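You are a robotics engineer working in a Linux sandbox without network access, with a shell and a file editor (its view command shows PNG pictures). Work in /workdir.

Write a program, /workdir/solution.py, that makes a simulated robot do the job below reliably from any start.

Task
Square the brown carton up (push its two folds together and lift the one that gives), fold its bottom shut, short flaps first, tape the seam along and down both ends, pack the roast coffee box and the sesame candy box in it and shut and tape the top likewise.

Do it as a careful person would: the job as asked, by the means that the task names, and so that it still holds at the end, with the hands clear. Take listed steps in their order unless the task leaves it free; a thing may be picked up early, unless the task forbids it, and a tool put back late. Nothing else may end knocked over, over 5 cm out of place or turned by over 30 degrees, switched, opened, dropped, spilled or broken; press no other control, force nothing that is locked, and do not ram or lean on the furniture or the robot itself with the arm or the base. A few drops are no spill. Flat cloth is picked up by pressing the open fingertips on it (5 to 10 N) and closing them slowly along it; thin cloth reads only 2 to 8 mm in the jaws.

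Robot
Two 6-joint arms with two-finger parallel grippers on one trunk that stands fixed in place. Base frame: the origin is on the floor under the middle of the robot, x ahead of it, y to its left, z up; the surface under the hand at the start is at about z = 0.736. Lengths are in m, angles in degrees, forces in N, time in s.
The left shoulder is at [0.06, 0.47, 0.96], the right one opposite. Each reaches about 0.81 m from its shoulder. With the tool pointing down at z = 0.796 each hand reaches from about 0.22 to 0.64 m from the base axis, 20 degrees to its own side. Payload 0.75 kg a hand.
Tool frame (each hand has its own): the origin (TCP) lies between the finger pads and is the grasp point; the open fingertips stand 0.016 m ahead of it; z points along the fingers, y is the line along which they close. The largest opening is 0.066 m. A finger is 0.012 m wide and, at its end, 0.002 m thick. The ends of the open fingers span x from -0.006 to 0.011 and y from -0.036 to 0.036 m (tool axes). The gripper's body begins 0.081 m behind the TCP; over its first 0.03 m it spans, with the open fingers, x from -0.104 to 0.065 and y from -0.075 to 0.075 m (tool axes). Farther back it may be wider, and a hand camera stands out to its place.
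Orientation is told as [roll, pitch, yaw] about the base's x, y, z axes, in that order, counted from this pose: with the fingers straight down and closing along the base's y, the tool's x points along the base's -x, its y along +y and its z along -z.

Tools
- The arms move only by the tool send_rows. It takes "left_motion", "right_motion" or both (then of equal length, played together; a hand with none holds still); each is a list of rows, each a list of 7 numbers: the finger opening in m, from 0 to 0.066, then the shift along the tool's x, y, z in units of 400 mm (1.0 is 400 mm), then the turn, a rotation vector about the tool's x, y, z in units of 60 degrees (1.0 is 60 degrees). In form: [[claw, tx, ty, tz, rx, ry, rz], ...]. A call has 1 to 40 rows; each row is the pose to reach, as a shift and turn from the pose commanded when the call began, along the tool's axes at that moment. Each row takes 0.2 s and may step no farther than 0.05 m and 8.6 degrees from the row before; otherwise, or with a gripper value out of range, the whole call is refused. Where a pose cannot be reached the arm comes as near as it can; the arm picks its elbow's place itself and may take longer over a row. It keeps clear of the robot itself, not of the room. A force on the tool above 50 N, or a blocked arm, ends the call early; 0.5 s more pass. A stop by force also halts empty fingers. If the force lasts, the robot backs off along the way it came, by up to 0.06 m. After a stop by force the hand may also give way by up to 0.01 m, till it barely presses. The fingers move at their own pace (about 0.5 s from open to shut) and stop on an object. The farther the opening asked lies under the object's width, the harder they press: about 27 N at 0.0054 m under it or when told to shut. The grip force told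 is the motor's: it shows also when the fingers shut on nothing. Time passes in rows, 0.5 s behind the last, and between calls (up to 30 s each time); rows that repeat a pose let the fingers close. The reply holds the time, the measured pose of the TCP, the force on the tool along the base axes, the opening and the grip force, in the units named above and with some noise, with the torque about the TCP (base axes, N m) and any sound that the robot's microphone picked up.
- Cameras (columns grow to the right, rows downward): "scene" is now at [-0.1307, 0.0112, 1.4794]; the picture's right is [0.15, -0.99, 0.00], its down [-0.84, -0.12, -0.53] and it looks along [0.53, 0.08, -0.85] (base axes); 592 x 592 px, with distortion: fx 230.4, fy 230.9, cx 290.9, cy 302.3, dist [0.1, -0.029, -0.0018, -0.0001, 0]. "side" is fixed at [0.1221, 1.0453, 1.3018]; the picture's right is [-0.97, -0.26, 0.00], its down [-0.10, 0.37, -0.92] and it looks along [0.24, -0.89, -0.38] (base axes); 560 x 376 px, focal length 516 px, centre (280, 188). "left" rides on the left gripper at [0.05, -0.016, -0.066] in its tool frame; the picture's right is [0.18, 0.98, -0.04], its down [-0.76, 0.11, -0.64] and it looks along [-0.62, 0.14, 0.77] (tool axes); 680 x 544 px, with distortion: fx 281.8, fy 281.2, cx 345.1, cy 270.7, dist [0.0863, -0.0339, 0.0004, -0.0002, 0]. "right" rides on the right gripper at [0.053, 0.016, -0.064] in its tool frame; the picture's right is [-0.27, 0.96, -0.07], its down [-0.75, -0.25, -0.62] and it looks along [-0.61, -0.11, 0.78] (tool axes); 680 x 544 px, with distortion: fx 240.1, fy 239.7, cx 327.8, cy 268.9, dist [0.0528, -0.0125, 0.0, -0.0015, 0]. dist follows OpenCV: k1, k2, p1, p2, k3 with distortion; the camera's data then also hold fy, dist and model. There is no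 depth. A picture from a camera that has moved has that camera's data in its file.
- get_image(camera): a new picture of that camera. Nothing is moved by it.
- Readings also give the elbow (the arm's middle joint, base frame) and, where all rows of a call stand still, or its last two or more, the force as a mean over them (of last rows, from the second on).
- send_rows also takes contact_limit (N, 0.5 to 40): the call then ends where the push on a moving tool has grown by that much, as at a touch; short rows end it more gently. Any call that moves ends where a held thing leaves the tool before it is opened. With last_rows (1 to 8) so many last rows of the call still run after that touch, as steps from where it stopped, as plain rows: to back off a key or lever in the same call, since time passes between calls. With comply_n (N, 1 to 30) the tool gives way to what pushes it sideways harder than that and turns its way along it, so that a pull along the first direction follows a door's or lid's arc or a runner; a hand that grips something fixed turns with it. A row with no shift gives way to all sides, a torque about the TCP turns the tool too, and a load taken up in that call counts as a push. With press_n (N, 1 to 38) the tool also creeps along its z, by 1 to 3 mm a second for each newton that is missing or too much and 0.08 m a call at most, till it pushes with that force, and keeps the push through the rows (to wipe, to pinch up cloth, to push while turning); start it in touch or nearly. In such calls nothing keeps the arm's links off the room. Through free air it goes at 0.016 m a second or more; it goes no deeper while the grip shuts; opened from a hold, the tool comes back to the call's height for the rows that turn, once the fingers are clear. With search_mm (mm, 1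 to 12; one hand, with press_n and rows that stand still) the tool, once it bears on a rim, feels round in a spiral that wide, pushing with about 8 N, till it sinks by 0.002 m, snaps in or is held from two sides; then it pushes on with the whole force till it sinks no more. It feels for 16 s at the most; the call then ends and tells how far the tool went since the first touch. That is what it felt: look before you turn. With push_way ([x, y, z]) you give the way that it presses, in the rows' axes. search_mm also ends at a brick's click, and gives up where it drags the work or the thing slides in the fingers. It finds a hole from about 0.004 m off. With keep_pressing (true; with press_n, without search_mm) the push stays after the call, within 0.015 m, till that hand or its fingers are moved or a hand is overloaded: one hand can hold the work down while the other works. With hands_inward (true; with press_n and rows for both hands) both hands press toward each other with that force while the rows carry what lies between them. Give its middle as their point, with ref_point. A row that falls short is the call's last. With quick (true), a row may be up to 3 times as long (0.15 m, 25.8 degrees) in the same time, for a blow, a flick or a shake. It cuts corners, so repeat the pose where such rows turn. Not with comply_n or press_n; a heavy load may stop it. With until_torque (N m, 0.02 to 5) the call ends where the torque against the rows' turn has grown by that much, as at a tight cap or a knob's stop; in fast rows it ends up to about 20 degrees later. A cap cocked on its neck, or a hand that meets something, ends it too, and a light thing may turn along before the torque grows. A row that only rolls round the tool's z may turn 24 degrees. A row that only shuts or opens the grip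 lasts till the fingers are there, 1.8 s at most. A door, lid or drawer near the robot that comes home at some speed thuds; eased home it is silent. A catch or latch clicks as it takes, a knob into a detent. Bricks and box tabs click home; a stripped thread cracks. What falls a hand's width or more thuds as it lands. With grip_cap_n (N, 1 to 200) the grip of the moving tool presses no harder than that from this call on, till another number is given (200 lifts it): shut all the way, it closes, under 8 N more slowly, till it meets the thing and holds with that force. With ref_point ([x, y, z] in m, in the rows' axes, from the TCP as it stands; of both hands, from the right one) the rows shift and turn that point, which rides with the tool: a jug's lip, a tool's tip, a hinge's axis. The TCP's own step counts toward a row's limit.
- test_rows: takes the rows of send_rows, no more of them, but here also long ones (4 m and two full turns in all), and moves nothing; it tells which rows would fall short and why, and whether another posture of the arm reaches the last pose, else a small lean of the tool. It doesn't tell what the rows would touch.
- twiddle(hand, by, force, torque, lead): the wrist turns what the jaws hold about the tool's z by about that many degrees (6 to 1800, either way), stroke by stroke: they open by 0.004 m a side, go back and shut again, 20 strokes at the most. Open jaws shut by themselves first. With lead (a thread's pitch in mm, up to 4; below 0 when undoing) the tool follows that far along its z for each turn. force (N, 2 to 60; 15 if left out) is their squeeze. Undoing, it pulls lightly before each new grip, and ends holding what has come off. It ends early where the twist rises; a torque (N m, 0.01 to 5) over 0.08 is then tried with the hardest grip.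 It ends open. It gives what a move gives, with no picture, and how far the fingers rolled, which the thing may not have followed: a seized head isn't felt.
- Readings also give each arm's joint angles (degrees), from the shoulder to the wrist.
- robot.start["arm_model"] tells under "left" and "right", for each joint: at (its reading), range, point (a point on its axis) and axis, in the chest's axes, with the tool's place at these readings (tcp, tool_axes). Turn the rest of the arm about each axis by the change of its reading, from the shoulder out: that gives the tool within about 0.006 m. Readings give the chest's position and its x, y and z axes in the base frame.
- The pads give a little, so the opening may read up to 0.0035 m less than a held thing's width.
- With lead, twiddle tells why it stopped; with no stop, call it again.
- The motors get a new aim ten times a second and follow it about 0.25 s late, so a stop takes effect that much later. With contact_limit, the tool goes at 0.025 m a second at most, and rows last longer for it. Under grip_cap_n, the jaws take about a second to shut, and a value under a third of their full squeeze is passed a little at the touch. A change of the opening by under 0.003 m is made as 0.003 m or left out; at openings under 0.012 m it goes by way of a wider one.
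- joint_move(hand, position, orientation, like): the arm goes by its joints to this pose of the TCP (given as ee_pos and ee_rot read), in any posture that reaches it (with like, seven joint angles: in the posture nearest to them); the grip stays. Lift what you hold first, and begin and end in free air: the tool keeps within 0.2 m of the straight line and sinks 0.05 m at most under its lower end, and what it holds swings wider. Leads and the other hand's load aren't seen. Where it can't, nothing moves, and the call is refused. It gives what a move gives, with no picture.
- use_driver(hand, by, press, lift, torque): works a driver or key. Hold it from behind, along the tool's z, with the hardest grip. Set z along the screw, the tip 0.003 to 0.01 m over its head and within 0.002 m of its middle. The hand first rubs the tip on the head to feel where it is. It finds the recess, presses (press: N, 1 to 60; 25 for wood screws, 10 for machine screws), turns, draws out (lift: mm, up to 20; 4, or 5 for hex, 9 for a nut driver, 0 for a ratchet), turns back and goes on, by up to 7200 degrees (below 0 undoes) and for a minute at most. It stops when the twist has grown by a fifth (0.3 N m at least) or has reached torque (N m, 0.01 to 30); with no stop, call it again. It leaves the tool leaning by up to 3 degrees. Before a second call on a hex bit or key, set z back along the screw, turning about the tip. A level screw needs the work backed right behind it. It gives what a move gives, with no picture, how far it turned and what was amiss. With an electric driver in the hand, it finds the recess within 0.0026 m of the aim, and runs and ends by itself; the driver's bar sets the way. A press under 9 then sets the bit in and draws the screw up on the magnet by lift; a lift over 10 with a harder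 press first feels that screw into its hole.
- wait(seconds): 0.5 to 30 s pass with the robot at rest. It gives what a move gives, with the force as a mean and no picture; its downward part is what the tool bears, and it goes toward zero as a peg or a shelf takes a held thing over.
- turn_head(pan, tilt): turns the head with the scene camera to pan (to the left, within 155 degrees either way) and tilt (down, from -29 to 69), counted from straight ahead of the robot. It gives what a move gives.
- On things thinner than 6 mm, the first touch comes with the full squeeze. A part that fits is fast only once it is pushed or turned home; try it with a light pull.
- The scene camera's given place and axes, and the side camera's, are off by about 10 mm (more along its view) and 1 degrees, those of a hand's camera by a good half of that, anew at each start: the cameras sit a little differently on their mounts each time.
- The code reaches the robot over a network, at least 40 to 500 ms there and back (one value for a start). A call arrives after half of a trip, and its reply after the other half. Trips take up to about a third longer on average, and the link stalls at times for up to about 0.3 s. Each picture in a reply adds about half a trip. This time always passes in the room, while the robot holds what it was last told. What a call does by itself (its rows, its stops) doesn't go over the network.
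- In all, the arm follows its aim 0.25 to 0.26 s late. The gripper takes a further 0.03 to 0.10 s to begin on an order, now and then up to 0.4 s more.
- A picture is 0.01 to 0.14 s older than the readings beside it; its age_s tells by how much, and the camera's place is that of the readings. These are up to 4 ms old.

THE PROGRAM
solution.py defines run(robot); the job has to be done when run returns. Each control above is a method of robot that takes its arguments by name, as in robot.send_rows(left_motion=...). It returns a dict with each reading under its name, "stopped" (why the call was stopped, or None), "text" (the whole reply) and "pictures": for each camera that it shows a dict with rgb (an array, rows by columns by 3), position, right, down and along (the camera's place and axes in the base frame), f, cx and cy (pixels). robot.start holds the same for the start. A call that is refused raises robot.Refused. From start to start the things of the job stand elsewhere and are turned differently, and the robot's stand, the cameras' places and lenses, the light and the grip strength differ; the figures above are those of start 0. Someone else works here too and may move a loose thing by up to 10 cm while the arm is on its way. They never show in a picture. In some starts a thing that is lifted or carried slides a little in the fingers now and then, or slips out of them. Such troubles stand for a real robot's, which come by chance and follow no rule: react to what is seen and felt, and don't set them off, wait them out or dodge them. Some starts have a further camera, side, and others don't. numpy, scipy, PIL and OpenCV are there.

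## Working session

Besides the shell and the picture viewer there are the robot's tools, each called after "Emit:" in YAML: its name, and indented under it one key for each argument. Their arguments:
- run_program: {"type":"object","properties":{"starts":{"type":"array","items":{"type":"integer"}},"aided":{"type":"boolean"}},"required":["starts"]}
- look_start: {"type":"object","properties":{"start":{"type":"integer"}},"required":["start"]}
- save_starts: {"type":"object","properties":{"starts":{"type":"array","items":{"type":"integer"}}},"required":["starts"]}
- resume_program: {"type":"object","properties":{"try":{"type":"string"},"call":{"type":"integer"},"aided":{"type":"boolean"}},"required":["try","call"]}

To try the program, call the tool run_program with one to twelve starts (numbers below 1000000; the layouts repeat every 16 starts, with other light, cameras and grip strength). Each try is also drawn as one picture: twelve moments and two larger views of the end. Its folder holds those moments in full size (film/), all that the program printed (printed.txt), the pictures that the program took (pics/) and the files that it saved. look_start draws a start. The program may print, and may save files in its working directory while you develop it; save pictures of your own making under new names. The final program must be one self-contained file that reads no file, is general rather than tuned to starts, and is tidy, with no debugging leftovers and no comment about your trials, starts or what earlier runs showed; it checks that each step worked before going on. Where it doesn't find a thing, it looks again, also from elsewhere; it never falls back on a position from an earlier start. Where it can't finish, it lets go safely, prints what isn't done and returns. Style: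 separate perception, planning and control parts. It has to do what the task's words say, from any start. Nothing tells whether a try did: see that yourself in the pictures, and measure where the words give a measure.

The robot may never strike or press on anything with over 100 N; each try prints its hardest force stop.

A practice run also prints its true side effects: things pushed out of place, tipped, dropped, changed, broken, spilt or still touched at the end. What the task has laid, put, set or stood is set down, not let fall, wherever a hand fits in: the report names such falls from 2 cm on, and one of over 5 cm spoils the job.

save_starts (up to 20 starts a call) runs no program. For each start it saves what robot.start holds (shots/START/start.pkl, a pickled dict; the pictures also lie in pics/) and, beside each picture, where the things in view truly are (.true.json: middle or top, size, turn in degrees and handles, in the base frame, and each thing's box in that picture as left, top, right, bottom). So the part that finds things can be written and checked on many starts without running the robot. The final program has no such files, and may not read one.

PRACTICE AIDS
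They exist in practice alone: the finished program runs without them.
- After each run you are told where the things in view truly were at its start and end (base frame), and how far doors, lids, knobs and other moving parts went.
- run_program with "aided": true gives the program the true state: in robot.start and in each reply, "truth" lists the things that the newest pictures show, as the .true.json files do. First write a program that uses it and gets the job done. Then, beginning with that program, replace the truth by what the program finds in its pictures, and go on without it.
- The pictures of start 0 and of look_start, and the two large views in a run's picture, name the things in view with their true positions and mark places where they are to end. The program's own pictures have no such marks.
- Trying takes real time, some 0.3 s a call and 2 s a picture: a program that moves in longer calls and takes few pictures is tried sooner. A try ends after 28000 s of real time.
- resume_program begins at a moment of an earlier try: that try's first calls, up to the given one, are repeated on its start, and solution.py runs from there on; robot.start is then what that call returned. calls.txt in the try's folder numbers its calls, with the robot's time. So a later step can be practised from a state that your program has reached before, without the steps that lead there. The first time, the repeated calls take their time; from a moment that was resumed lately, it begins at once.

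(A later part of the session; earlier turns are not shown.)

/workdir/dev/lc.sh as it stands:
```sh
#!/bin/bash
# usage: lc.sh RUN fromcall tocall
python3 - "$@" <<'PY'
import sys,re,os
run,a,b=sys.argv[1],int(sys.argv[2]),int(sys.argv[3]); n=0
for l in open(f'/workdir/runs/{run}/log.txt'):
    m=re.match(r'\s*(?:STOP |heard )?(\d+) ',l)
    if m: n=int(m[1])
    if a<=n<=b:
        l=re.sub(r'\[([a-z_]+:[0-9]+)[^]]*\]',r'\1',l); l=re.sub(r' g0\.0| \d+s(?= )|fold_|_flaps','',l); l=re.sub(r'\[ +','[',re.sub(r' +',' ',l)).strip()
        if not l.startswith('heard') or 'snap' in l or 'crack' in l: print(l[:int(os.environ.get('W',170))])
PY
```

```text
truly, parts that move: brown carton back wall turns from 90 (shut) to 0 (open) degrees: 178 at the start, 45 to 178 on the way, 91.9 at the end; brown carton back bottom flap turns from 90 (shut) to 0 (open) degrees: 0 at the start, -24.5 to 90.5 on the way, 90.3 at the end; brown carton right bottom flap turns from 90 (shut) to 0 (open) degrees: -0 at the start, -1.2 to 104.4 on the way, 90 at the end; brown carton back top flap turns from 90 (shut) to 0 (open) degrees: 0 at the start, 0 to 5.3 on the way, 0.5 at the end; brown carton front bottom flap turns from 90 (shut) to 0 (open) degrees: 0 at the start, -82.8 to 90.3 on the way, 90.2 at the end; brown carton left wall turns from 90 (shut) to 0 (open) degrees: 2 at the start, 2 to 135 on the way, 88.1 at the end; brown carton left bottom flap turns from 90 (shut) to 0 (open) degrees: 0 at the start, -5 to 103.7 on the way, 90 at the end; brown carton front top flap turns from 90 (shut) to 0 (open) degrees: 0 at the start, -0.7 to 1.9 on the way, 1.5 at the end
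STOP 100 swing:132<travel:139<put_box:252 stopped in row 11 (left hand): the held thing left the tool; the commanded pose is now the measured one
101 Trying again, because stopped in row 11 (left hand): the held thing left the tool; the com
364 Trying again, because the right hand cannot reach [ 0.56 -0.2   0.99]
439 Trying again, because the right hand cannot reach [ 0.56 -0.2   0.99]
513 Trying again, because the right hand cannot reach [ 0.57 -0.2   0.99]
FAIL tape Failure('the right hand cannot reach [ 0.57 -0.2   0.99]') 586 [889, 752, 762, 138, 21]

start 81: the program ran to its end; ended at 1115 s after 619 calls; force stops 0; side effects: none; picture: runs/102_start81/film.png
truly, at the start (base frame, m): brown carton middle [0.355, -0.009, 0.745], turned -109.0 degrees; roast coffee box middle [0.574, 0.076, 0.774], turned 138.0 degrees; brown carton inside top [0.313, 0.005, 0.821], turned -109.0 degrees; sesame candy box middle [0.395, 0.201, 0.764], turned 95.0 degrees; brown carton back wall middle [0.307, -0.152, 0.754], turned to 178.0 degrees (shut 90.0, open 0.0); brown carton back top flap middle [0.392, -0.18, 0.754], turned to 0.0 degrees (shut 90.0, open 0.0); brown carton right wall middle [0.296, -0.185, 0.747], turned to 2.0 degrees (shut 90.0, open 0.0); brown carton back bottom flap middle [0.223, -0.123, 0.754], turned to 0.0 degrees (shut 90.0, open 0.0); brown carton right top flap middle [0.377, -0.212, 0.747], turned to -0.0 degrees (shut 90.0, open 0.0); brown carton left wall middle [0.366, 0.024, 0.751], turned to 2.0 degrees (shut 90.0, open 0.0); brown carton front top flap middle [0.439, -0.038, 0.745], turned to 0.0 degrees (shut 90.0, open 0.0); brown carton left top flap middle [0.447, -0.003, 0.751], turned to 0.0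 degrees (shut 90.0, open 0.0); brown carton front bottom flap middle [0.271, 0.019, 0.745], turned to 0.0 degrees (shut 90.0, open 0.0); brown carton left bottom flap middle [0.286, 0.051, 0.751], turned to 0.0 degrees (shut 90.0, open 0.0); red tape gun middle [0.488, -0.407, 0.772], turned 14.0 degrees
truly, at the end (base frame, m): brown carton middle [0.363, -0.141, 0.795], turned 153.0 degrees; roast coffee box middle [0.33, -0.042, 0.781], turned 68.0 degrees; brown carton inside top [0.397, -0.072, 0.751], turned 153.0 degrees; sesame candy box middle [0.408, -0.071, 0.769], turned 64.0 degrees; red tape gun middle [0.494, -0.408, 0.772], turned 12.0 degrees
truly, parts that move: brown carton back wall turns from 90 (shut) to 0 (open) degrees: 178 at the start, 45 to 178 on the way, 92.1 at the end; brown carton back top flap turns from 90 (shut) to 0 (open) degrees: 0 at the start, -25.9 to 90.6 on the way, 90.3 at the end; brown carton right wall turns from 90 (shut) to 0 (open) degrees: 2 at the start, 2 to 135 on the way, 87.9 at the end; brown carton back bottom flap turns from 90 (shut) to 0 (open) degrees: 0 at the start, -24.6 to 90.6 on the way, 90 at the end; brown carton right top flap turns from 90 (shut) to 0 (open) degrees: -0 at the start, -0 to 104.9 on the way, 90 at the end; brown carton left wall turns from 90 (shut) to 0 (open) degrees: 2 at the start, 2 to 135 on the way, 87.9 at the end; brown carton front top flap turns from 90 (shut) to 0 (open) degrees: 0 at the start, -82.6 to 90.3 on the way, 90.2 at the end; brown carton left top flap turns from 90 (shut) to 0 (open) degrees: 0 at the start, -0.9 to 102.8 on the way, 90 at the end
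reached park 619 1114.9

start 82: the program ran to its end; ended at 244 s after 174 calls; force stops 0; side effects: parcel coffee is still touched; picture: runs/102_start82/film.png
truly, at the start (base frame, m): roast coffee box middle [0.629, 0.127, 0.765], turned -66.0 degrees; brown carton inside top [0.343, -0.144, 0.811], turned -87.0 degrees; sesame candy box middle [0.382, 0.055, 0.754], turned 151.0 degrees; brown carton left wall middle [0.386, -0.106, 0.741], turned to 2.0 degrees (shut 90.0, open 0.0); brown carton back wall middle [0.397, -0.291, 0.743], turned to 178.0 degrees (shut 90.0, open 0.0); brown carton front bottom flap middle [0.299, -0.147, 0.734], turned to 0.0 degrees (shut 90.0, open 0.0); brown carton left bottom flap middle [0.301, -0.111, 0.741], turned to 0.0 degrees (shut 90.0, open 0.0); brown carton back bottom flap middle [0.308, -0.296, 0.743], turned to 0.0 degrees (shut 90.0, open 0.0); brown carton front top flap middle [0.477, -0.136, 0.734], turned to 0.0 degrees (shut 90.0, open 0.0); brown carton left top flap middle [0.471, -0.101, 0.741], turned to 0.0 degrees (shut 90.0, open 0.0); brown carton back top flap middle [0.485, -0.286, 0.743], turned to 0.0 degrees (shut 90.0, open 0.0); yellow lantern pane middle [0.506, 0.893, 0.788], turned -89.0 degrees; red lantern pane middle [0.559, 0.894, 0.788], turned -89.0 degrees; green lantern pane middle [0.609, 0.894, 0.788], turned -89.0 degrees; red lantern pane middle [0.502, 0.986, 0.788], turned -89.0 degrees; red tape gun middle [0.512, -0.475, 0.761], turned 14.0 degrees
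truly, at the end (base frame, m): roast coffee box middle [0.628, 0.125, 0.811], turned -64.0 degrees; brown carton inside top [0.343, -0.144, 0.811], turned -87.0 degrees; sesame candy box middle [0.456, 0.406, 0.754], turned 171.0 degrees; brown carton left top flap middle [0.471, -0.101, 0.741], turned to 0.0 degrees (shut 90.0, open 0.0); carton leaflet middle [0.738, -0.174, 0.865], turned -88.0 degrees; brown carton front top flap middle [0.477, -0.136, 0.734], turned to 0.0 degrees (shut 90.0, open 0.0); brown carton left wall middle [0.386, -0.106, 0.741], turned to 2.0 degrees (shut 90.0, open 0.0); paper paste jar middle [0.861, 0.375, 0.765], turned -122.0 degrees; red tape gun middle [0.512, -0.475, 0.761], turned 14.0 degrees; brown carton left bottom flap middle [0.301, -0.111, 0.741], turned to 0.0 degrees (shut 90.0, open 0.0); brown carton front bottom flap middle [0.299, -0.147, 0.734], turned to 0.0 degrees (shut 90.0, open 0.0); brown carton back top flap middle [0.485, -0.286, 0.743], turned to 0.0 degrees (shut 90.0, open 0.0); brown carton right wall middle [0.399, -0.326, 0.737], turned to 2.0 degrees (shut 90.0, open 0.0)
truly, parts that move: brown carton left wall turns from 90 (shut) to 0 (open) degrees: 2 at the start, 2 to 2 on the way, 2 at the end; brown carton back wall turns from 90 (shut) to 0 (open) degrees: 178 at the start, 178 to 178 on the way, 178 at the end; brown carton front bottom flap turns from 90 (shut) to 0 (open) degrees: 0 at the start, 0 to 0 on the way, 0 at the end; brown carton left bottom flap turns from 90 (shut) to 0 (open) degrees: 0 at the start, 0 to 0 on the way, 0 at the end; brown carton back bottom flap turns from 90 (shut) to 0 (open) degrees: 0 at the start, 0 to 0 on the way, 0 at the end; brown carton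 front top flap turns from 90 (shut) to 0 (open) degrees: 0 at the start, 0 to 0 on the way, 0 at the end; brown carton left top flap turns from 90 (shut) to 0 (open) degrees: 0 at the start, 0 to 0 on the way, 0 at the end; brown carton back top flap turns from 90 (shut) to 0 (open) degrees: 0 at the start, 0 to 0 on the way, 0 at the end
99 Trying again, because there is no room for the roast coffee box
124 Trying again, because there is no room for the roast coffee box
149 Trying again, because there is no room for the roast coffee box
FAIL room Failure('there is no room for the roast coffee box') 174 [889, 203, 266, 251, 21]

start 83: the program ran to its end; ended at 934 s after 616 calls; force stops 0; side effects: none; picture: runs/102_start83/film.png
truly, at the start (base frame, m): brown carton middle [0.497, 0.006, 0.736], turned -99.0 degrees; roast coffee box middle [0.394, 0.18, 0.766], turned 160.0 degrees; brown carton inside top [0.453, 0.013, 0.813], turned -99.0 degrees; sesame candy box middle [0.571, 0.158, 0.755], turned 174.0 degrees; brown carton left bottom flap middle [0.419, 0.054, 0.742], turned to 0.0 degrees (shut 90.0, open 0.0); brown carton front bottom flap middle [0.41, 0.02, 0.736], turned to 0.0 degrees (shut 90.0, open 0.0); brown carton back bottom flap middle [0.386, -0.128, 0.745], turned to 0.0 degrees (shut 90.0, open 0.0); brown carton left wall middle [0.503, 0.041, 0.742], turned to 2.0 degrees (shut 90.0, open 0.0); brown carton right bottom flap middle [0.384, -0.163, 0.739], turned to -0.0 degrees (shut 90.0, open 0.0); brown carton back wall middle [0.473, -0.142, 0.745], turned to 178.0 degrees (shut 90.0, open 0.0); brown carton left top flap middle [0.587, 0.027, 0.742], turned to 0.0 degrees (shut 90.0, open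 0.0); brown carton right wall middle [0.468, -0.177, 0.739], turned to 2.0 degrees (shut 90.0, open 0.0); brown carton front top flap middle [0.585, -0.008, 0.736], turned to 0.0 degrees (shut 90.0, open 0.0); brown carton back top flap middle [0.561, -0.156, 0.745], turned to 0.0 degrees (shut 90.0, open 0.0); brown carton right top flap middle [0.552, -0.19, 0.739], turned to -0.0 degrees (shut 90.0, open 0.0)
truly, at the end (base frame, m): brown carton middle [0.363, -0.14, 0.787], turned 154.0 degrees; roast coffee box middle [0.334, -0.039, 0.773], turned 70.0 degrees; brown carton inside top [0.396, -0.07, 0.742], turned 154.0 degrees; sesame candy box middle [0.408, -0.07, 0.761], turned 66.0 degrees; red tape gun middle [0.554, -0.428, 0.763], turned -37.0 degrees
truly, parts that move: brown carton left bottom flap turns from 90 (shut) to 0 (open) degrees: 0 at the start, -5 to 103.4 on the way, 89.7 at the end; brown carton front bottom flap turns from 90 (shut) to 0 (open) degrees: 0 at the start, -83.1 to 90.3 on the way, 90 at the end; brown carton back bottom flap turns from 90 (shut) to 0 (open) degrees: 0 at the start, -22.9 to 90.6 on the way, 90 at the end; brown carton left wall turns from 90 (shut) to 0 (open) degrees: 2 at the start, 2 to 135 on the way, 87.6 at the end; brown carton right bottom flap turns from 90 (shut) to 0 (open) degrees: -0 at the start, -0.2 to 107.2 on the way, 89.7 at the end; brown carton back wall turns from 90 (shut) to 0 (open) degrees: 178 at the start, 45 to 178 on the way, 92.4 at the end; brown carton left top flap turns from 90 (shut) to 0 (open) degrees: 0 at the start, 0 to 104.7 on the way, 90 at the end; brown carton right wall turns from 90 (shut) to 0 (open) degrees: 2 at the start, 2 to 135 on the way, 87.6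 at the end
reached park 616 933.8

start 84: the program ran to its end; ended at 1045 s after 665 calls; force stops 0; side effects: none; picture: runs/102_start84/film.png
truly, at the start (base frame, m): brown carton middle [0.535, -0.14, 0.744], turned -99.0 degrees; roast coffee box middle [0.572, 0.075, 0.771], turned 53.0 degrees; brown carton inside top [0.491, -0.133, 0.821], turned -99.0 degrees; sesame candy box middle [0.411, 0.188, 0.761], turned -169.0 degrees; brown carton back bottom flap middle [0.424, -0.274, 0.754], turned to 0.0 degrees (shut 90.0, open 0.0); brown carton right bottom flap middle [0.422, -0.309, 0.747], turned to -0.0 degrees (shut 90.0, open 0.0); brown carton front bottom flap middle [0.447, -0.126, 0.744], turned to 0.0 degrees (shut 90.0, open 0.0); brown carton back wall middle [0.512, -0.288, 0.754], turned to 178.0 degrees (shut 90.0, open 0.0); brown carton left bottom flap middle [0.457, -0.092, 0.751], turned to 0.0 degrees (shut 90.0, open 0.0); brown carton left wall middle [0.541, -0.105, 0.751], turned to 2.0 degrees (shut 90.0, open 0.0); red tape gun middle [0.46, -0.447, 0.772], turned -39.0 degrees; brown carton back top flap middle [0.599, -0.302, 0.754], turned to 0.0 degrees (shut 90.0, open 0.0); brown carton front top flap middle [0.623, -0.154, 0.744], turned to 0.0 degrees (shut 90.0, open 0.0); brown carton left top flap middle [0.625, -0.119, 0.751], turned to 0.0 degrees (shut 90.0, open 0.0); yellow lantern pane middle [0.598, 0.924, 0.805], turned -96.0 degrees; red lantern pane middle [0.657, 0.918, 0.805], turned -96.0 degrees
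truly, at the end (base frame, m): brown carton middle [0.372, -0.142, 0.795], turned 154.0 degrees; roast coffee box middle [0.343, -0.042, 0.778], turned 65.0 degrees; brown carton inside top [0.406, -0.073, 0.75], turned 154.0 degrees; sesame candy box middle [0.415, -0.071, 0.767], turned 65.0 degrees; red tape gun middle [0.463, -0.458, 0.772], turned -45.0 degrees
truly, parts that move: brown carton back bottom flap turns from 90 (shut) to 0 (open) degrees: 0 at the start, -22.3 to 90.6 on the way, 90 at the end; brown carton right bottom flap turns from 90 (shut) to 0 (open) degrees: -0 at the start, -0.4 to 107.1 on the way, 89.7 at the end; brown carton front bottom flap turns from 90 (shut) to 0 (open) degrees: 0 at the start, -82.9 to 90.3 on the way, 90 at the end; brown carton back wall turns from 90 (shut) to 0 (open) degrees: 178 at the start, 45 to 178 on the way, 92.5 at the end; brown carton left bottom flap turns from 90 (shut) to 0 (open) degrees: 0 at the start, -4.9 to 105.1 on the way, 89.7 at the end; brown carton left wall turns from 90 (shut) to 0 (open) degrees: 2 at the start, 2 to 135 on the way, 87.5 at the end; brown carton back top flap turns from 90 (shut) to 0 (open) degrees: 0 at the start, -25.9 to 90.5 on the way, 90.3 at the end; brown carton front top flap turns from 90 (shut) to 0 (open) degrees: 0 at the start, -82.8 to 90.3 on the way, 90.3 at the end
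STOP 258 fold_short_flaps:502<fold:555 stopped in row 1 (left hand): the held thing left the tool; the commanded pose is now the measured one
STOP 259 fold_short_flaps:502<fold:555 stopped in row 1 (left hand): the held thing left the tool; the commanded pose is now the measured one
reached park 665 1044.9

start 85: the program ran to its end; ended at 1050 s after 694 calls; force stops 0; side effects: none; picture: runs/102_start85/film.png
truly, at the start (base frame, m): brown carton middle [0.44, -0.086, 0.748], turned -125.0 degrees; roast coffee box middle [0.331, 0.27, 0.776], turned -89.0 degrees; brown carton inside top [0.403, -0.06, 0.824], turned -125.0 degrees; sesame candy box middle [0.546, 0.15, 0.766], turned -33.0 degrees; brown carton back bottom flap middle [0.281, -0.157, 0.757], turned to 0.0 degrees (shut 90.0, open 0.0); brown carton front bottom flap middle [0.367, -0.035, 0.748], turned to 0.0 degrees (shut 90.0, open 0.0); brown carton left bottom flap middle [0.391, -0.008, 0.754], turned to 0.0 degrees (shut 90.0, open 0.0); brown carton back wall middle [0.354, -0.208, 0.757], turned to 178.0 degrees (shut 90.0, open 0.0); brown carton left wall middle [0.46, -0.057, 0.754], turned to 2.0 degrees (shut 90.0, open 0.0); brown carton right bottom flap middle [0.264, -0.188, 0.75], turned to -0.0 degrees (shut 90.0, open 0.0); brown carton back top flap middle [0.427, -0.259, 0.757], turned to 0.0 degrees (shut 90.0, open 0.0); brown carton front top flap middle [0.513, -0.137, 0.748], turned to 0.0 degrees (shut 90.0, open 0.0); brown carton left top flap middle [0.53, -0.106, 0.754], turned to 0.0 degrees (shut 90.0, open 0.0); red tape gun middle [0.414, -0.433, 0.775], turned -5.0 degrees
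truly, at the end (base frame, m): brown carton middle [0.357, -0.13, 0.798], turned 155.0 degrees; roast coffee box middle [0.334, -0.034, 0.783], turned -112.0 degrees; brown carton inside top [0.389, -0.061, 0.754], turned 155.0 degrees; sesame candy box middle [0.41, -0.072, 0.772], turned -115.0 degrees; red tape gun middle [0.416, -0.438, 0.775], turned -7.0 degrees
truly, parts that move: brown carton back bottom flap turns from 90 (shut) to 0 (open) degrees: 0 at the start, -24.2 to 90.7 on the way, 90 at the end; brown carton front bottom flap turns from 90 (shut) to 0 (open) degrees: 0 at the start, -82.8 to 90.3 on the way, 90 at the end; brown carton left bottom flap turns from 90 (shut) to 0 (open) degrees: 0 at the start, -4.9 to 103.2 on the way, 89.7 at the end; brown carton back wall turns from 90 (shut) to 0 (open) degrees: 178 at the start, 45 to 178 on the way, 92.1 at the end; brown carton left wall turns from 90 (shut) to 0 (open) degrees: 2 at the start, 2 to 135 on the way, 87.9 at the end; brown carton right bottom flap turns from 90 (shut) to 0 (open) degrees: -0 at the start, -0.7 to 101.4 on the way, 89.7 at the end; brown carton back top flap turns from 90 (shut) to 0 (open) degrees: 0 at the start, -25.6 to 90.5 on the way, 90.3 at the end; brown carton front top flap turns from 90 (shut) to 0 (open) degrees: 0 at the start, -83 to 90.3 on the way, 90.3 at the end
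STOP 78 take_box:232<set_aside:265<make_room:203 stopped in row 3 (left hand): the held thing left the tool; the commanded pose is now the measured one
79 Trying again, because stopped in row 3 (left hand): the held thing left the tool; the comm
STOP 330 lift_gun:621<tape:745 stopped in row 8 (right hand): the held thing left the tool; the commanded pose is now the measured one
331 Trying again, because stopped in row 8 (right hand): the held thing left the tool; the com
reached park 694 1049.6
```

```bash
cd /workdir; W=210 dev/lc.sh 102_start76 520 580 | cut -c1-200
```

```text
521 see_box pack:810 roast [0.606 0.359 0.739] -11 err [9 -2 -2] -1.1 size [-4 -2 -3] sup [0.31, 0.25, 0.65, 0.65, 0.64, 0.65, 0.98, 0.92] 0.5s
522 swing:132 l [605 358 889] lag[-1 1 -1] F[-8 2 0] g66.0
525 see_box take_box:218 roast [0.611 0.361 0.739] -11 err [13 0 -5] -0.9 size [-2 6 -10] sup [0.77, 0.97, 0.77, 0.97, 0.77, 0.97] 0.7s
526 take_box:226 l [617 361 823] lag[-1 -1 -1] F[-8 2 1] g66.0
527 take_box:227 l [623 359 797] lag[-4 0 -3] F[-2 0 1] g66.0
528 take_box:227 l [622 359 783] lag[-1 0 -1] F[-8 1 2] g66.0
529 take_box:228 l [622 357 782] lag[-2 2 0] F[-7 1 1] g52.2
530 take_box:232 l [622 360 809] lag[-2 -1 -2] F[3 -1 -5] g52.2
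531 take_box:232 l [622 360 823] lag[-1 -1 -1] F[0 0 -6] g52.2
532 swing:132 l [380 55 987] lag[3 1 3] F[2 0 1] g52.2
534 see_carton pack:827 [0.384 0.057 0.791] h-25.9 tilt0 c90 [0 0 -46 -12] err [5 2 -1][9 1 -1][6 0 0][7 3 0] | bbf=90 btf=-13 bw=91 fbf=90 ftf=-48 lbf=90 ltf=-0 lw=89 rbf=90 rtf=-0 rw=89 sup [0.83] 0
535 pack:830 l [379 54 966] lag[4 2 4] F[2 -3 -1] g52.2
536 pack:830 l [382 55 921] lag[1 1 -1] F[0 -2 1] g52.2
537 pack:830 l [382 56 876] lag[1 0 -1] F[-1 -2 1] g52.2
538 pack:830 l [337 79 860] lag[-1 0 1] F[-1 0 -2] g52.2
539 pack:830 l [335 77 830] lag[-1 -2 1] F[0 0 0] g52.2
540 pack:830 l [332 73 809] lag[1 0 0] F[0 0 -1] g52.2
541 pack:830 l [333 72 797] lag[-1 -1 -1] F[0 0 1] g52.2
542 release_box:236 l [333 72 797] lag[-1 -1 0] F[1 2 2] g52.2
543 release_box:237 l [331 70 797] lag[1 1 0] F[0 2 2] g66.0
544 release_box:238 l [331 70 797] lag[1 1 0] F[-2 1 2] g66.0
545 pack:834 l [384 55 988] lag[-1 1 -8] F[0 0 -2] g66.0
547 see_carton see_packed:839 [0.378 0.078 0.791] h-25.3 tilt0 c89 [0 0 -46 -12] err [4 2 -1][9 0 -1][6 1 0][6 2 0] | bbf=90 btf=-13 bw=91 fbf=90 ftf=-48 lbf=90 ltf=-0 lw=89 rbf=90 rtf=-0 rw=89 sup [0
548 swing:132 l [432 116 1001] lag[0 1 -2] F[-4 2 -2] g66.0
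share roast coffee box [None, np.float64(-0.05499999999999999)]
done coffee: call 552 t=947
== candy
554 see_box pack:810 sesame [0.355 0.349 0.739] 157 err [11 2 -2] -1.6 size [-2 -2 -2] sup [1.0, 1.0] 0.1s
555 swing:132 l [352 350 869] lag[1 0 0] F[0 -1 2] g66.0
558 see_box take_box:218 sesame [0.346 0.35 0.739] 158 err [2 2 0] -0.8 size [6 2 1] sup [0.79, 0.43, 0.61, 0.65, 0.79, 0.43] 0.7s
559 take_box:226 l [350 349 813] lag[1 -1 0] F[1 1 3] g66.0
560 take_box:227 l [352 347 784] lag[2 -1 1] F[-1 1 2] g66.0
561 take_box:227 l [354 346 772] lag[1 0 1] F[-2 2 2] g66.0
562 take_box:228 l [355 346 773] lag[0 0 0] F[-2 2 2] g50.1
563 take_box:232 l [357 344 800] lag[-2 2 -2] F[-1 -1 -6] g50.1
564 take_box:232 l [356 344 814] lag[-1 1 -1] F[-1 0 -5] g50.1
565 swing:132 l [398 64 975] lag[2 1 6] F[1 -2 0] g50.1
567 see_carton pack:827 [0.378 0.078 0.791] h-25.3 tilt0 c89 [0 0 -46 -12] err [4 2 -1][9 0 -1][6 1 0][6 2 0] | bbf=90 btf=-13 bw=91 fbf=90 ftf=-48 lbf=90 ltf=-0 lw=89 rbf=90 rtf=-0 rw=89 sup [0.91] 0
568 pack:830 l [397 64 957] lag[3 2 4] F[1 -1 -1] g50.1
569 pack:830 l [399 65 912] lag[1 0 -1] F[1 -1 1] g50.1
570 pack:830 l [399 66 865] lag[1 -1 1] F[0 -1 1] g50.1
571 pack:830 l [407 63 847] lag[-3 0 -1] F[-5 6 -2] g50.1
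572 pack:830 l [418 57 841] lag[-15 3 -25] F[2 1 17] g50.1
573 pack:830 l [427 51 839] lag[-25 6 -46] F[-2 9 30] g50.1
574 pack:830 l [433 48 836] lag[-32 8 -55] F[-1 10 34] g50.1
575 pack:834 l [402 67 969] lag[-2 -2 1] F[1 0 -5] g50.1
575 Trying again, because the sesame candy box does not go in
576 clear_hand:860 l [402 68 969] lag[0 -1 0] F[8 -7 -1] g50.1
577 clear_hand:862 l [403 67 1003] lag[-1 0 -3] F[-7 7 -6] g50.1
578 swing:132 l [354 347 813] lag[1 -2 0] F[4 -3 -4] g50.1
579 put_box:253 l [354 348 784] lag[1 -2 1] F[1 -1 0] g50.1
580 put_box:253 l [355 348 774] lag[1 -3 -2] F[-4 1 10] g50.4
```

```bash
cd /workdir && W=170 dev/lc.sh 102_start76 174 195; W=200 dev/lc.sh 102_start76 225 275 | grep -v swing
```

```text
174 swing:132 r [348 -248 814] lag[1 1 1] F[1 0 2] g66.0
178 see_flat squeeze_folds:322 [0.395 0.041 0.739] -99.6 err [4 2 0] -0.9 sup [0.75, 0.46] 0.4s
179 squeeze_folds:330 l [426 181 812] lag[-2 0 -1] F[-3 2 2] | r [349 -250 813] lag[1 3 2] F[0 0 1]
180 squeeze_folds:332 l [422 176 774] lag[-2 -1 -1] F[-3 3 2] | r [351 -242 782] lag[-1 2 -1] F[-2 -1 2]
181 squeeze_folds:332 l [420 171 759] lag[0 0 0] F[-3 1 4] | r [352 -236 767] lag[-1 1 1] F[-3 -1 3]
182 squeeze_folds:332 l [420 168 754] lag[-1 -2 -1] F[-5 4 7] | r [351 -230 762] lag[0 -1 -1] F[-3 -2 4]
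183 squeeze_folds:333 l [422 164 754] lag[-4 -4 -1] F[-3 4 6] | r [352 -226 761] lag[0 2 1] F[-3 -4 2]
184 squeeze_folds:334 l [421 160 755] lag[-3 2 -1] F[4 9 2] | r [352 -225 761] lag[1 -2 1] F[-1 -11 0]
185 squeeze_folds:335 r [349 -226 776] lag[4 0 1] F[2 -5 -5]
186 squeeze_folds:338 l [422 160 755] lag[-4 1 -1] F[3 9 1] | r [358 -220 817] lag[-3 6 1] F[-3 -14 -4]
187 squeeze_folds:338 l [422 161 754] lag[-3 1 -1] F[3 14 2] | r [359 -220 819] lag[-4 6 -1] F[-2 -17 0]
188 squeeze_folds:338 l [422 161 754] lag[-3 1 -1] F[5 16 1] | r [359 -220 819] lag[-4 6 -1] F[-4 -20 0]
189 squeeze_folds:338 l [423 161 755] lag[-5 1 -1] F[5 20 0] | r [359 -220 819] lag[-5 6 -1] F[-6 -24 2]
190 squeeze_folds:338 l [423 160 755] lag[-4 1 -1] F[6 23 -1] | r [359 -219 819] lag[-5 5 -1] F[-6 -28 0]
STOP 191 squeeze_folds:338<open_up:364 stopped in row 1 (right hand): the force on the tool passed its limit at 50 N (the readings are from after the stop); the commanded
q [26.0, 41.6, 0.0, 103.2, -113.6, -48.0, 137.3] [26.9, 15.7, 0.0, 131.0, 74.0, 32.8, -30.2]
192 squeeze_folds:338 l [421 161 755] lag[0 0 0] F[-2 2 3] | r [358 -213 823] lag[0 0 0] F[-2 -3 1]
192 Trying again, because stopped in row 1 (right hand): the force on the tool passed its limi
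193 clear_hand:860 l [421 161 755] lag[0 0 0] F[-2 3 4]
194 clear_hand:872 l [427 207 804] lag[2 2 1] F[4 -1 -4]
195 clear_hand:860 r [358 -213 823] lag[0 0 1] F[-1 -1 0]
229 see_flat squeeze_folds:322 [0.399 0.042 0.739] -98.8 err [6 0 0] -0.1 sup [0.73, 0.46] 0.5s
230 squeeze_folds:330 l [423 182 809] lag[1 0 1] F[0 -1 1] | r [355 -246 814] lag[1 0 1] F[1 1 2]
231 squeeze_folds:332 l [423 176 774] lag[-1 1 0] F[-4 2 3] | r [359 -242 782] lag[-1 1 -1] F[-3 -1 3]
232 squeeze_folds:332 l [422 172 759] lag[-1 0 1] F[-3 1 2] | r [358 -236 767] lag[1 0 0] F[-2 -1 3]
233 squeeze_folds:332 l [423 169 755] lag[-2 -1 -2] F[-5 4 6] | r [360 -231 762] lag[-1 0 0] F[-2 -1 3]
234 squeeze_folds:333 l [425 166 754] lag[-5 -5 -1] F[-6 8 8] | r [360 -225 761] lag[0 0 0] F[-3 -3 3]
235 squeeze_folds:334 l [424 162 755] lag[-3 1 -1] F[2 9 1] | r [360 -223 761] lag[0 -3 0] F[-3 -8 -2]
236 squeeze_folds:335 r [356 -225 775] lag[4 -2 2] F[2 -5 -4]
237 squeeze_folds:338 l [421 158 755] lag[-1 4 -1] F[0 7 3] | r [363 -212 820] lag[-1 -2 -2] F[-2 -7 -3]
238 open_up:369 l [420 159 755] lag[1 3 0] F[2 3 -3] | r [365 -188 856] lag[0 -5 -3] F[0 -4 -2]
239 lift_fold:352 l [423 164 755] lag[-3 -1 -1] F[4 0 -2] | r [391 -73 907] lag[-6 5 -2] F[-4 -10 4]
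240 lift_fold:353 r [387 -75 898] lag[-2 7 6] F[0 -5 4]
241 lift_fold:354 l [431 243 846] lag[2 0 2] F[5 -2 -3]
243 see_carton lift_fold:355 FAILED (the carton does not look as it should) guess [0.4 0.046 0.818] h-98.8 tilt90 c93 [0 0 0 0] err [7 -39 -49][12 -9 -85][20 43 -26][16 14 10] | bbf=0 btf=0 bw=147 fbf
243 Trying again, because the carton does not look as it should
244 clear_hand:860 l [431 243 846] lag[0 0 0] F[3 0 -3]
245 clear_hand:872 l [442 300 887] lag[-2 0 -1] F[0 -1 -3]
246 clear_hand:860 r [379 -67 898] lag[0 -2 -2] F[0 1 -4]
247 clear_hand:872 r [371 -117 946] lag[1 0 1] F[3 3 -2]
251 see_carton open_again:377 [0.395 0.006 0.755] h-97.3 tilt90 c10 [0 0 0 0] err [10 0 0] | sup [0.9] 0.1s
254 open_again:383 l [425 220 770] lag[0 0 0] F[-3 2 3] | r [367 -225 812] lag[1 0 2] F[1 0 2] g23.9
255 open_again:383 l [425 213 756] lag[-1 -1 0] F[-3 2 3] | r [373 -200 791] lag[-1 0 -2] F[-3 -2 3] g23.9
256 open_again:383 l [425 204 755] lag[-2 -2 -1] F[-3 3 3] | r [376 -182 770] lag[-2 1 0] F[-2 -3 3] g23.9
257 lift_fold:352 l [425 203 755] lag[-2 0 -1] F[-2 4 4] | r [392 -20 898] lag[2 -2 -1] F[-4 -4 0] g23.9
258 lift_fold:353 r [388 -22 889] lag[6 1 8] F[1 0 1] g23.9
259 lift_fold:354 l [431 279 848] lag[2 2 0] F[0 0 -2]
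261 see_carton lift_fold:355 [0.397 0.016 0.754] h-97.2 tilt90 c9 [0 0 0 0] err [10 0 0][9 -1 -4][9 0 -3][10 0 -3] | bbf=0 btf=0 bw=170 fbf=0 ftf=0 lbf=-0 ltf=-0 lw=10 rbf=-0 rtf=-0 rw=10 sup [0.16, 0
261 Trying again, because the carton sank back
262 clear_hand:860 l [430 279 849] lag[0 0 -1] F[5 0 -3]
263 clear_hand:872 l [440 336 889] lag[-2 0 -1] F[0 0 -4]
264 clear_hand:860 r [389 -19 892] lag[0 -3 -3] F[1 0 -3] g23.9
265 clear_hand:872 r [382 -71 938] lag[1 0 0] F[4 3 -2] g23.9
269 see_carton open_again:377 [0.397 0.016 0.752] h-97.0 tilt90 c7 [0 0 0 0] err [11 0 0] | sup [0.92] 0.1s
272 open_again:383 l [426 230 771] lag[0 1 -1] F[-4 2 2] | r [370 -216 808] lag[2 1 0] F[1 0 2] g23.9
273 open_again:383 l [426 225 756] lag[-1 -2 0] F[-4 0 3] | r [375 -190 784] lag[-1 -1 -1] F[-1 -2 3] g23.9
274 open_again:383 l [427 216 755] lag[-3 -3 -1] F[-6 5 7] | r [379 -174 764] lag[-3 2 0] F[-5 -6 7] g23.9
275 lift_fold:352 l [430 216 755] lag[-6 -3 0] F[0 8 2] | r [404 -8 917] lag[-7 -3 -21] F[-4 -8 14] g23.0
```

```bash
cd /workdir && grep -n -m3 -i "cal\b\|calib\|agree" runs/102_start76/log.txt | cut -c1-400; W=170 dev/lc.sh 102_start76 0 175 | grep -E "see_|cal" ; for s in 74 75 76 77 78 79 80 81 82 83 84 85; do echo $s $(grep -m1 "see_flat .*squeeze" runs/102_start$s/log.txt | sed 's/.*err/err/' | cut -c1-60); done; for s in 48 58 59 60 61 62 63 67 72 73; do echo $s $(grep -m1 "see_flat .*squeeze" runs/094_start$s/log.txt | sed 's/.*err/err/' | cut -c1-60); done; ls runs/102_start76 | head -40; cat dev/harness.py | cut -c1-200 | head -120
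```

```text
1:== cal
2:  1 4s [calibrate:159] l [ 359  551 1119] lag[1 0 1] F[5 0 2] g66.0
3:  3 8s [calibrate:159] r [ 358 -550 1119] lag[1 0 2] F[4 0 3] g66.0
== cal
1 calibrate:159 l [359 551 1119] lag[1 0 1] F[5 0 2] g66.0
3 calibrate:159 r [358 -550 1119] lag[1 0 2] F[4 0 3] g66.0
59 see_flat calibrate:178 [0.563 -0.221 0.747] 177.0 err [-12 -18 2] 0.0 sup [0.74, 0.99] 0.3s
done cal: call 60 t=114
64 see_gun choose_places:188 [0.476 -0.604 0.739] -32 err [-1 0 0] handle [-1 1 0] sup [0.93, 0.93] 0.5s
done places: call 67 t=123
69 see_box set_aside:259 roast [0.419 0.018 0.739] 106 err [9 0 -2] 0.2 size [-3 -2 -2] sup [0.88, 0.9, 0.88, 0.9, 0.88, 0.9] 0.4s
73 see_box take_box:218 roast [0.413 0.015 0.739] 105 err [3 -3 0] -0.2 size [3 1 2] sup [0.77, 0.69, 0.77, 0.69, 0.64, 0.52] 0.7s
done room1: call 87 t=154
89 see_box set_aside:259 sesame [0.526 0.042 0.739] -7 err [5 0 -2] -0.1 size [-3 -3 -2] sup [1.0, 0.8] 0.2s
93 see_box take_box:218 sesame [0.524 0.043 0.739] -7 err [3 1 0] -0.6 size [2 2 1] sup [0.95, 0.71] 0.3s
done room: call 107 t=182
109 see_flat lay_out:311 [0.584 -0.194 0.739] 178.2 err [0 0 0] -0.1 sup [1.0, 0.84] 0.2s
113 see_flat slide_flat:290 [0.584 -0.195 0.739] 178.2 err [0 0 0] -0.1 sup [0.79, 0.98] 0.3s
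130 see_flat lay_out:311 [0.52 -0.088 0.739] -161.5 err [2 0 0] -0.9 sup [0.96, 0.76] 0.3s
134 see_flat slide_flat:290 [0.519 -0.088 0.739] -161.4 err [2 0 0] -0.8 sup [0.99, 0.8] 0.2s
151 see_flat lay_out:311 [0.438 0.029 0.739] -131.1 err [4 0 0] -0.4 sup [0.97, 0.93] 0.2s
155 see_flat slide_flat:290 [0.438 0.029 0.739] -131.3 err [4 0 0] -0.6 sup [0.98, 0.96] 0.2s
172 see_flat lay_out:311 [0.397 0.04 0.739] -99.8 err [5 1 0] -1.1 sup [0.96, 0.92] 0.2s
74 err [0 0 0] 0.0 sup [0.91, 0.5] 0.5s
75 err [-2 -1 0] 0.3 sup [0.81, 0.5] 0.4s
76 err [4 2 0] -0.9 sup [0.75, 0.46] 0.4s
77 err [1 0 0] 0.1 sup [0.7, 0.44] 0.5s
78 err [-1 0 0] 0.5 sup [0.69, 0.51] 0.4s
79 err [ 1 -1 0] 0.1 sup [0.86, 0.54] 0.6s
80 err [2 0 0] -0.8 sup [0.74, 0.54] 0.5s
81 err [0 1 0] 0.3 sup [0.84, 0.55] 0.5s
82
83 err [0 0 0] -0.5 sup [0.8, 0.5] 0.4s
84 err [3 0 0] -0.1 sup [0.75, 0.52] 0.4s
85 err [0 0 0] -0.1 sup [0.82, 0.51] 0.5s
48 err [-2 0 0] 1.4 sup [0.82, 0.52] 0.5s
58 err [0 1 0] 0.2 sup [0.87, 0.54] 0.5s
59 err [-2 -1 0] 0.5 sup [0.81, 0.51] 0.5s
60 err [2 2 0] 0.6 sup [0.85, 0.45] 0.6s
61 err [1 2 0] 0.0 sup [0.79, 0.45] 0.5s
62 err [0 0 0] -0.2 sup [0.8, 0.51] 0.5s
63 err [ 0 -1 0] -0.1 sup [0.87, 0.58] 0.5s
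67 err [ 0 -1 0] 0.5 sup [0.86, 0.49] 0.5s
72 err [2 1 0] -0.5 sup [0.79, 0.49] 0.5s
73 err [2 0 0] -0.2 sup [0.76, 0.54] 0.5s
cal.pkl
calls.txt
coffee.pkl
film
film.png
fold.pkl
in551.pkl
in616.pkl
in620.pkl
in624.pkl
in660.pkl
in664.pkl
in668.pkl
log.txt
open.pkl
pics
places.pkl
printed.txt
rec.pkl
room.pkl
room1.pkl
solution.py
splay.pkl
square.pkl
stand.pkl
tape.pkl
turn.pkl
v059_flat.pkl
v059_flat.png
v064_gun.pkl
v064_gun.png
v069_box.pkl
v069_box.png
v073_box.pkl
v073_box.png
v089_box.pkl
v089_box.png
v093_box.pkl
v093_box.png
v109_flat.pkl
"""dev harness: runs Job steps with logging, pickles state at step boundaries"""
from lib import *
import lib,os,re,traceback
K=int(re.search(r'start(\d+)',os.getcwd()).group(1)) if 'start' in os.getcwd() else 0
G=dict(n=0,A=None,truth={},t=0,seen=0,reply=None); LOG=None
def log(*a,show=False):
    s=' '.join(str(x) for x in a); LOG.write(s+'\n'); LOG.flush()
    if show: print(s)
def where():
    return '<'.join(f'{f.name}:{f.lineno}' for f in [f for f in traceback.extract_stack() if '_job' in f.filename and f.name not in('<lambda>','attempt')][::-1][:3])
class Proxy:
    def __init__(s,robot): s.r=robot; s.start=robot.start; s.Refused=robot.Refused
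    def __getattr__(s,name):
        def f(**k):
            try: r=getattr(s.r,name)(**k)
            except s.r.Refused as e: G['n']+=REFUSED_COUNTS; log('REFUSED',name,where(),e,show=True); raise
            G['n']+=1; G['t']=r.get('time_s',G['t'])
            if name=='get_image':
                if k['camera']=='scene': G['truth']={}
                G['truth'].update({t['name']:t for t in r.get('truth') or []})
            else: G['reply']=r
            if r.get('stopped') or 'out of reach' in r['text']: log('STOP',G['n'],where(),' '.join(l for l in r['text'].split('\n') if not re.match('time_s|chest|head|(left|right)_(ee|ft|gr|el|fi|jo)|
            if r.get('heard'): log('  heard',G['n'],r['heard'])
            return r
        return f
REFUSED_COUNTS=0
def mine(p): return apply(G['A'],p) if G['A'] is not None else np.array(p)
def align(base):
    T=G['truth']; t=T.get('brown carton')
    if not t: return
    c=np.array(t['centre'])-0.002*Z; yaw=t['yaw']; w=T.get('brown carton back wall')
    if w: d=np.array(w['pivot'])-c; yaw=atan2(d[1],d[0])
    G['A']=base@inverse(placed((*c,yaw))); log('align',(base[:3,3]-c)*1e3,round(heading(G['A']),2))
def mm(v): return np.round(np.asarray(v)*1e3).astype(int)
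def angles(): return ' '.join(''.join(w[0] for w in n.split()[2:])+f"={t['now']:.0f}" for n,t in sorted(G['truth'].items()) if 'now' in t)
def true_roller():
    J=G['J']; t=G['truth'].get('red tape gun')
    if not t or J.gun_grip is None: return ''
    r=J.right.pose@inverse(J.gun_grip); a,b=apply(r,(0,0,.029)),apply(r,(-.094,-.017,.029)); A,B=mine(t['centre']),mine(t['handles'][0])
    R=Rotation.align_vectors([A-B],[a-b])[0].as_matrix()
    return 'true'+str(mm(apply(inverse(J.carton.rim),A+R@(apply(r,ROLLER)-a))))
def compare(J,kind,r,a):
    T=G['truth']; dy=heading(G['A']) if G['A'] is not None else 0
    if kind=='see_flat':
        t=T.get('brown carton'); return [flat_shape(r)],f'{r[:3,3]} {heading(r):.1f}'+(f" err {mm(r[:3,3]+.002*Z-mine(t['centre']))} {wrap(heading(r)-t['yaw']-dy):.1f}" if t else '')
    if kind=='see_box':
        t=T.get(r.name); return [r.shape()],f'{r.name[:6]} {r.base[:3,3]} {heading(r.base):.0f}'+(f" err {mm(r.base[:3,3]+r.size[2]/2*Z-mine(t['centre']))} {wrap(heading(r.base)-t['yaw']-dy,180):.1f} 
    if kind in('see_gun','see_held_gun'):
        if kind=='see_held_gun': r=J.right.pose@inverse(J.gun_grip)
        t=T.get('red tape gun'); s=f'{r[:3,3]} {heading(r):.0f}' if kind=='see_gun' else f'in hand {mm((J.gun_grip-GUN_GRIP)[:3,3])} {rotation_between(GUN_GRIP,J.gun_grip).round(1)}'
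        return [gun_shape(r)],s+(f" err {mm(apply(r,(0,0,.029))-mine(t['centre']))} handle {mm(apply(r,(-.094,-.017,.029))-mine(t['handles'][0]))}" if t else '')
    S=r.shape(); C=np.array([s.mean(0) for s in S]); E=[]
    for n,t in T.items():
        if n.startswith('brown') and 'centre' in t and (n.endswith('wall') or n=='brown carton'): d=C[::3]-mine(t['centre']); E.append(str(mm(d[norm(d).argmin()])))
    return [S],f'{r.middle[:3,3]} h{heading(r.middle):.1f} tilt{acos(abs(r.middle[2,2])):.0f} c{r.corner:.0f} {np.round(r.upper).astype(int)} err {"".join(E)} | {angles()}'
def hook():
    lib.print=lambda *a:log(G['n'],*[str(x)[:90] for x in a],show=True)
    look=Sight.look
    def look2(s,*a): G['views']=v=look(s,*a); return v
    Sight.look=look2
    def wrap_see(cls,kind):
        f=getattr(cls,kind)
        def g(J,*a,**k):
            LAST.clear(); t0=time.process_time(); r=None
            try: r=f(J,*a,**k); shapes,s=compare(J,kind,r,a); return r
            except Failure as e:
                shapes,s=compare(J,kind,a[0],a) if kind=='see_carton' else ([],''); s=f'FAILED ({e}) guess '+s; raise
            finally:
                if 's' in locals():
                    log(f"{G['n']} {kind} [{where()}] {s} sup {[round(x.support,2) for x in LAST]} {time.process_time()-t0:.1f}s",show=SHOW)
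                    sheet([draw(v,shapes,3 if i==0 else 1,60) for i,v in enumerate(G['views'])],len(G['views']),520,460,f"v{G['n']:03d}_{kind[4:]}.png")
                    pickle.dump(dict(views=[slim(v) for v in G['views']],things=J.things(dict(see_box=a and a[0],see_gun='tape gun',see_held_gun='tape gun').get(kind,'carton')),args=[x for x in a if n
        setattr(cls,kind,g)
    for kind in('see_flat','see_carton','see_box','see_gun','see_held_gun'): wrap_see(Job if kind in Job.__dict__ else Workshop,kind)
    bs=lib.find_packed
    def bs2(v,c,n): pickle.dump((slim(v),c),open(f"in{G['n']}.pkl",'wb')); log('share',n,[bs(v,c,m) for m in BOX_SIZES]); return bs(v,c,n)
    lib.find_packed=bs2
    play=Rig.play
    def play2(R,tracks,**o):
        try: play(R,tracks,**o)
        finally:
            r=G['reply']
            with open('rec.pkl','ab') as fh:
                for a in tracks: pickle.dump(dict(n=G['n'],where=where(),arm=a.name,aim=a.aim_q,order=a.order_q,q=a.q,way=a.way,push=a.push,bias=a.bias,w=a.cargo.weight,grav=a.told.weight_torques(a.q)
            log(f"  {G['n']} {G['t']:.0f}s [{where()}]",' | '.join(f"{a.name[0]} {mm(a.pose[:3,3])} lag{mm(a.lag)} F{np.round(r[a.name+'_ft_force']).astype(int)} g{a.gap*1e3:.1f}"+(f" nose{mm(apply(in
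        if any(w in where() for w in WATCH): R.picture('scene'); t=G['truth'].get('brown carton'); log('     ',t and (mm(mine(t['centre'])),t['yaw'],t['tilt']),angles(),true_roller())
    Rig.play=play2
    init=View.__init__
    def init2(v,p,c,w=None): v.src=(p,w); init(v,p,c,w)
    View.__init__=init2
def slim(v): return (v.src,v.camera,np.packbits(v.hidden))
def fat(s):
    v=View(s[0][0],s[1],s[0][1]); v.hidden=np.unpackbits(s[2])[:v.hidden.size].reshape(v.hidden.shape); return v
def drop_at(fn,text,share,hand='left',skip=0):
    """test of recoveries: opens the fingers part way through the move made on the source line holding text"""
    src=open('/workdir/src/h_job.py').read().split('\n'); perform=Rig.perform; left=[skip+1]
    def p2(R,orders,**o):
        hit=any(f.name==fn and text in src[f.lineno-1] for f in traceback.extract_stack() if '_job' in f.filename)
        left[0]-=hit
        if not hit or left[0]: return perform(R,orders,**o)
        left[0]=-1; a=getattr(R,hand); n=max(1,int(share*len(orders[a]))); perform(R,{x:r[:n] for x,r in orders.items()})
        perform(R,{a:[(a.sent,OPEN)]*8}); log('DROPPED',G['n'],show=True); a.stay(); raise Stopped('dropped for a test')
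    Rig.perform=p2
SHOW=False; WATCH=[]
def go(robot,resume=None,last=None,watch=(),show=False,extra=None):
    global LOG,SHOW
    LOG=open('log.txt','w'); SHOW=show; WATCH[:]=watch; hook(); P=Proxy(robot); done=None
    if resume:
        J,g,done=pickle.load(open(f'/workdir/runs/{resume}.pkl','rb')); G.update(g); J.rig.robot=P; J.__dict__.setdefault('packed',{})
        log('resumed dq',[np.abs(np.delete(robot.start[a.name+'_joint angles'],2)-a.q).max() for a in J.rig.arms] if 'left_ee_pos' in robot.start else '',show=True)
    else:
        J=Job(P); G['truth']={t['name']:t for t in robot.start.get('truth') or []}
    G['J']=J; steps=dev_steps(J); names=[n for n,_ in steps]
    for n,f in steps[names.index(done)+1 if done else 0:] if last!=done or not done else []:
        log('==',n)
        try: f()
        except Exception as e:
            log('FAIL',n,repr(e),G['n'],traceback.format_exc() if not isinstance(e,Failure) else [f.lineno for f in traceback.extract_tb(e.__traceback__) if '_job' in f.filename],show=True); return
        if G['A'] is None: align(J.flat)
        J.rig.wait(0.5); J.rig.robot=None; pickle.dump((J,{k:G[k] for k in('n','A','t')},n),open(f'{n}.pkl','wb')); J.rig.robot=P
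```

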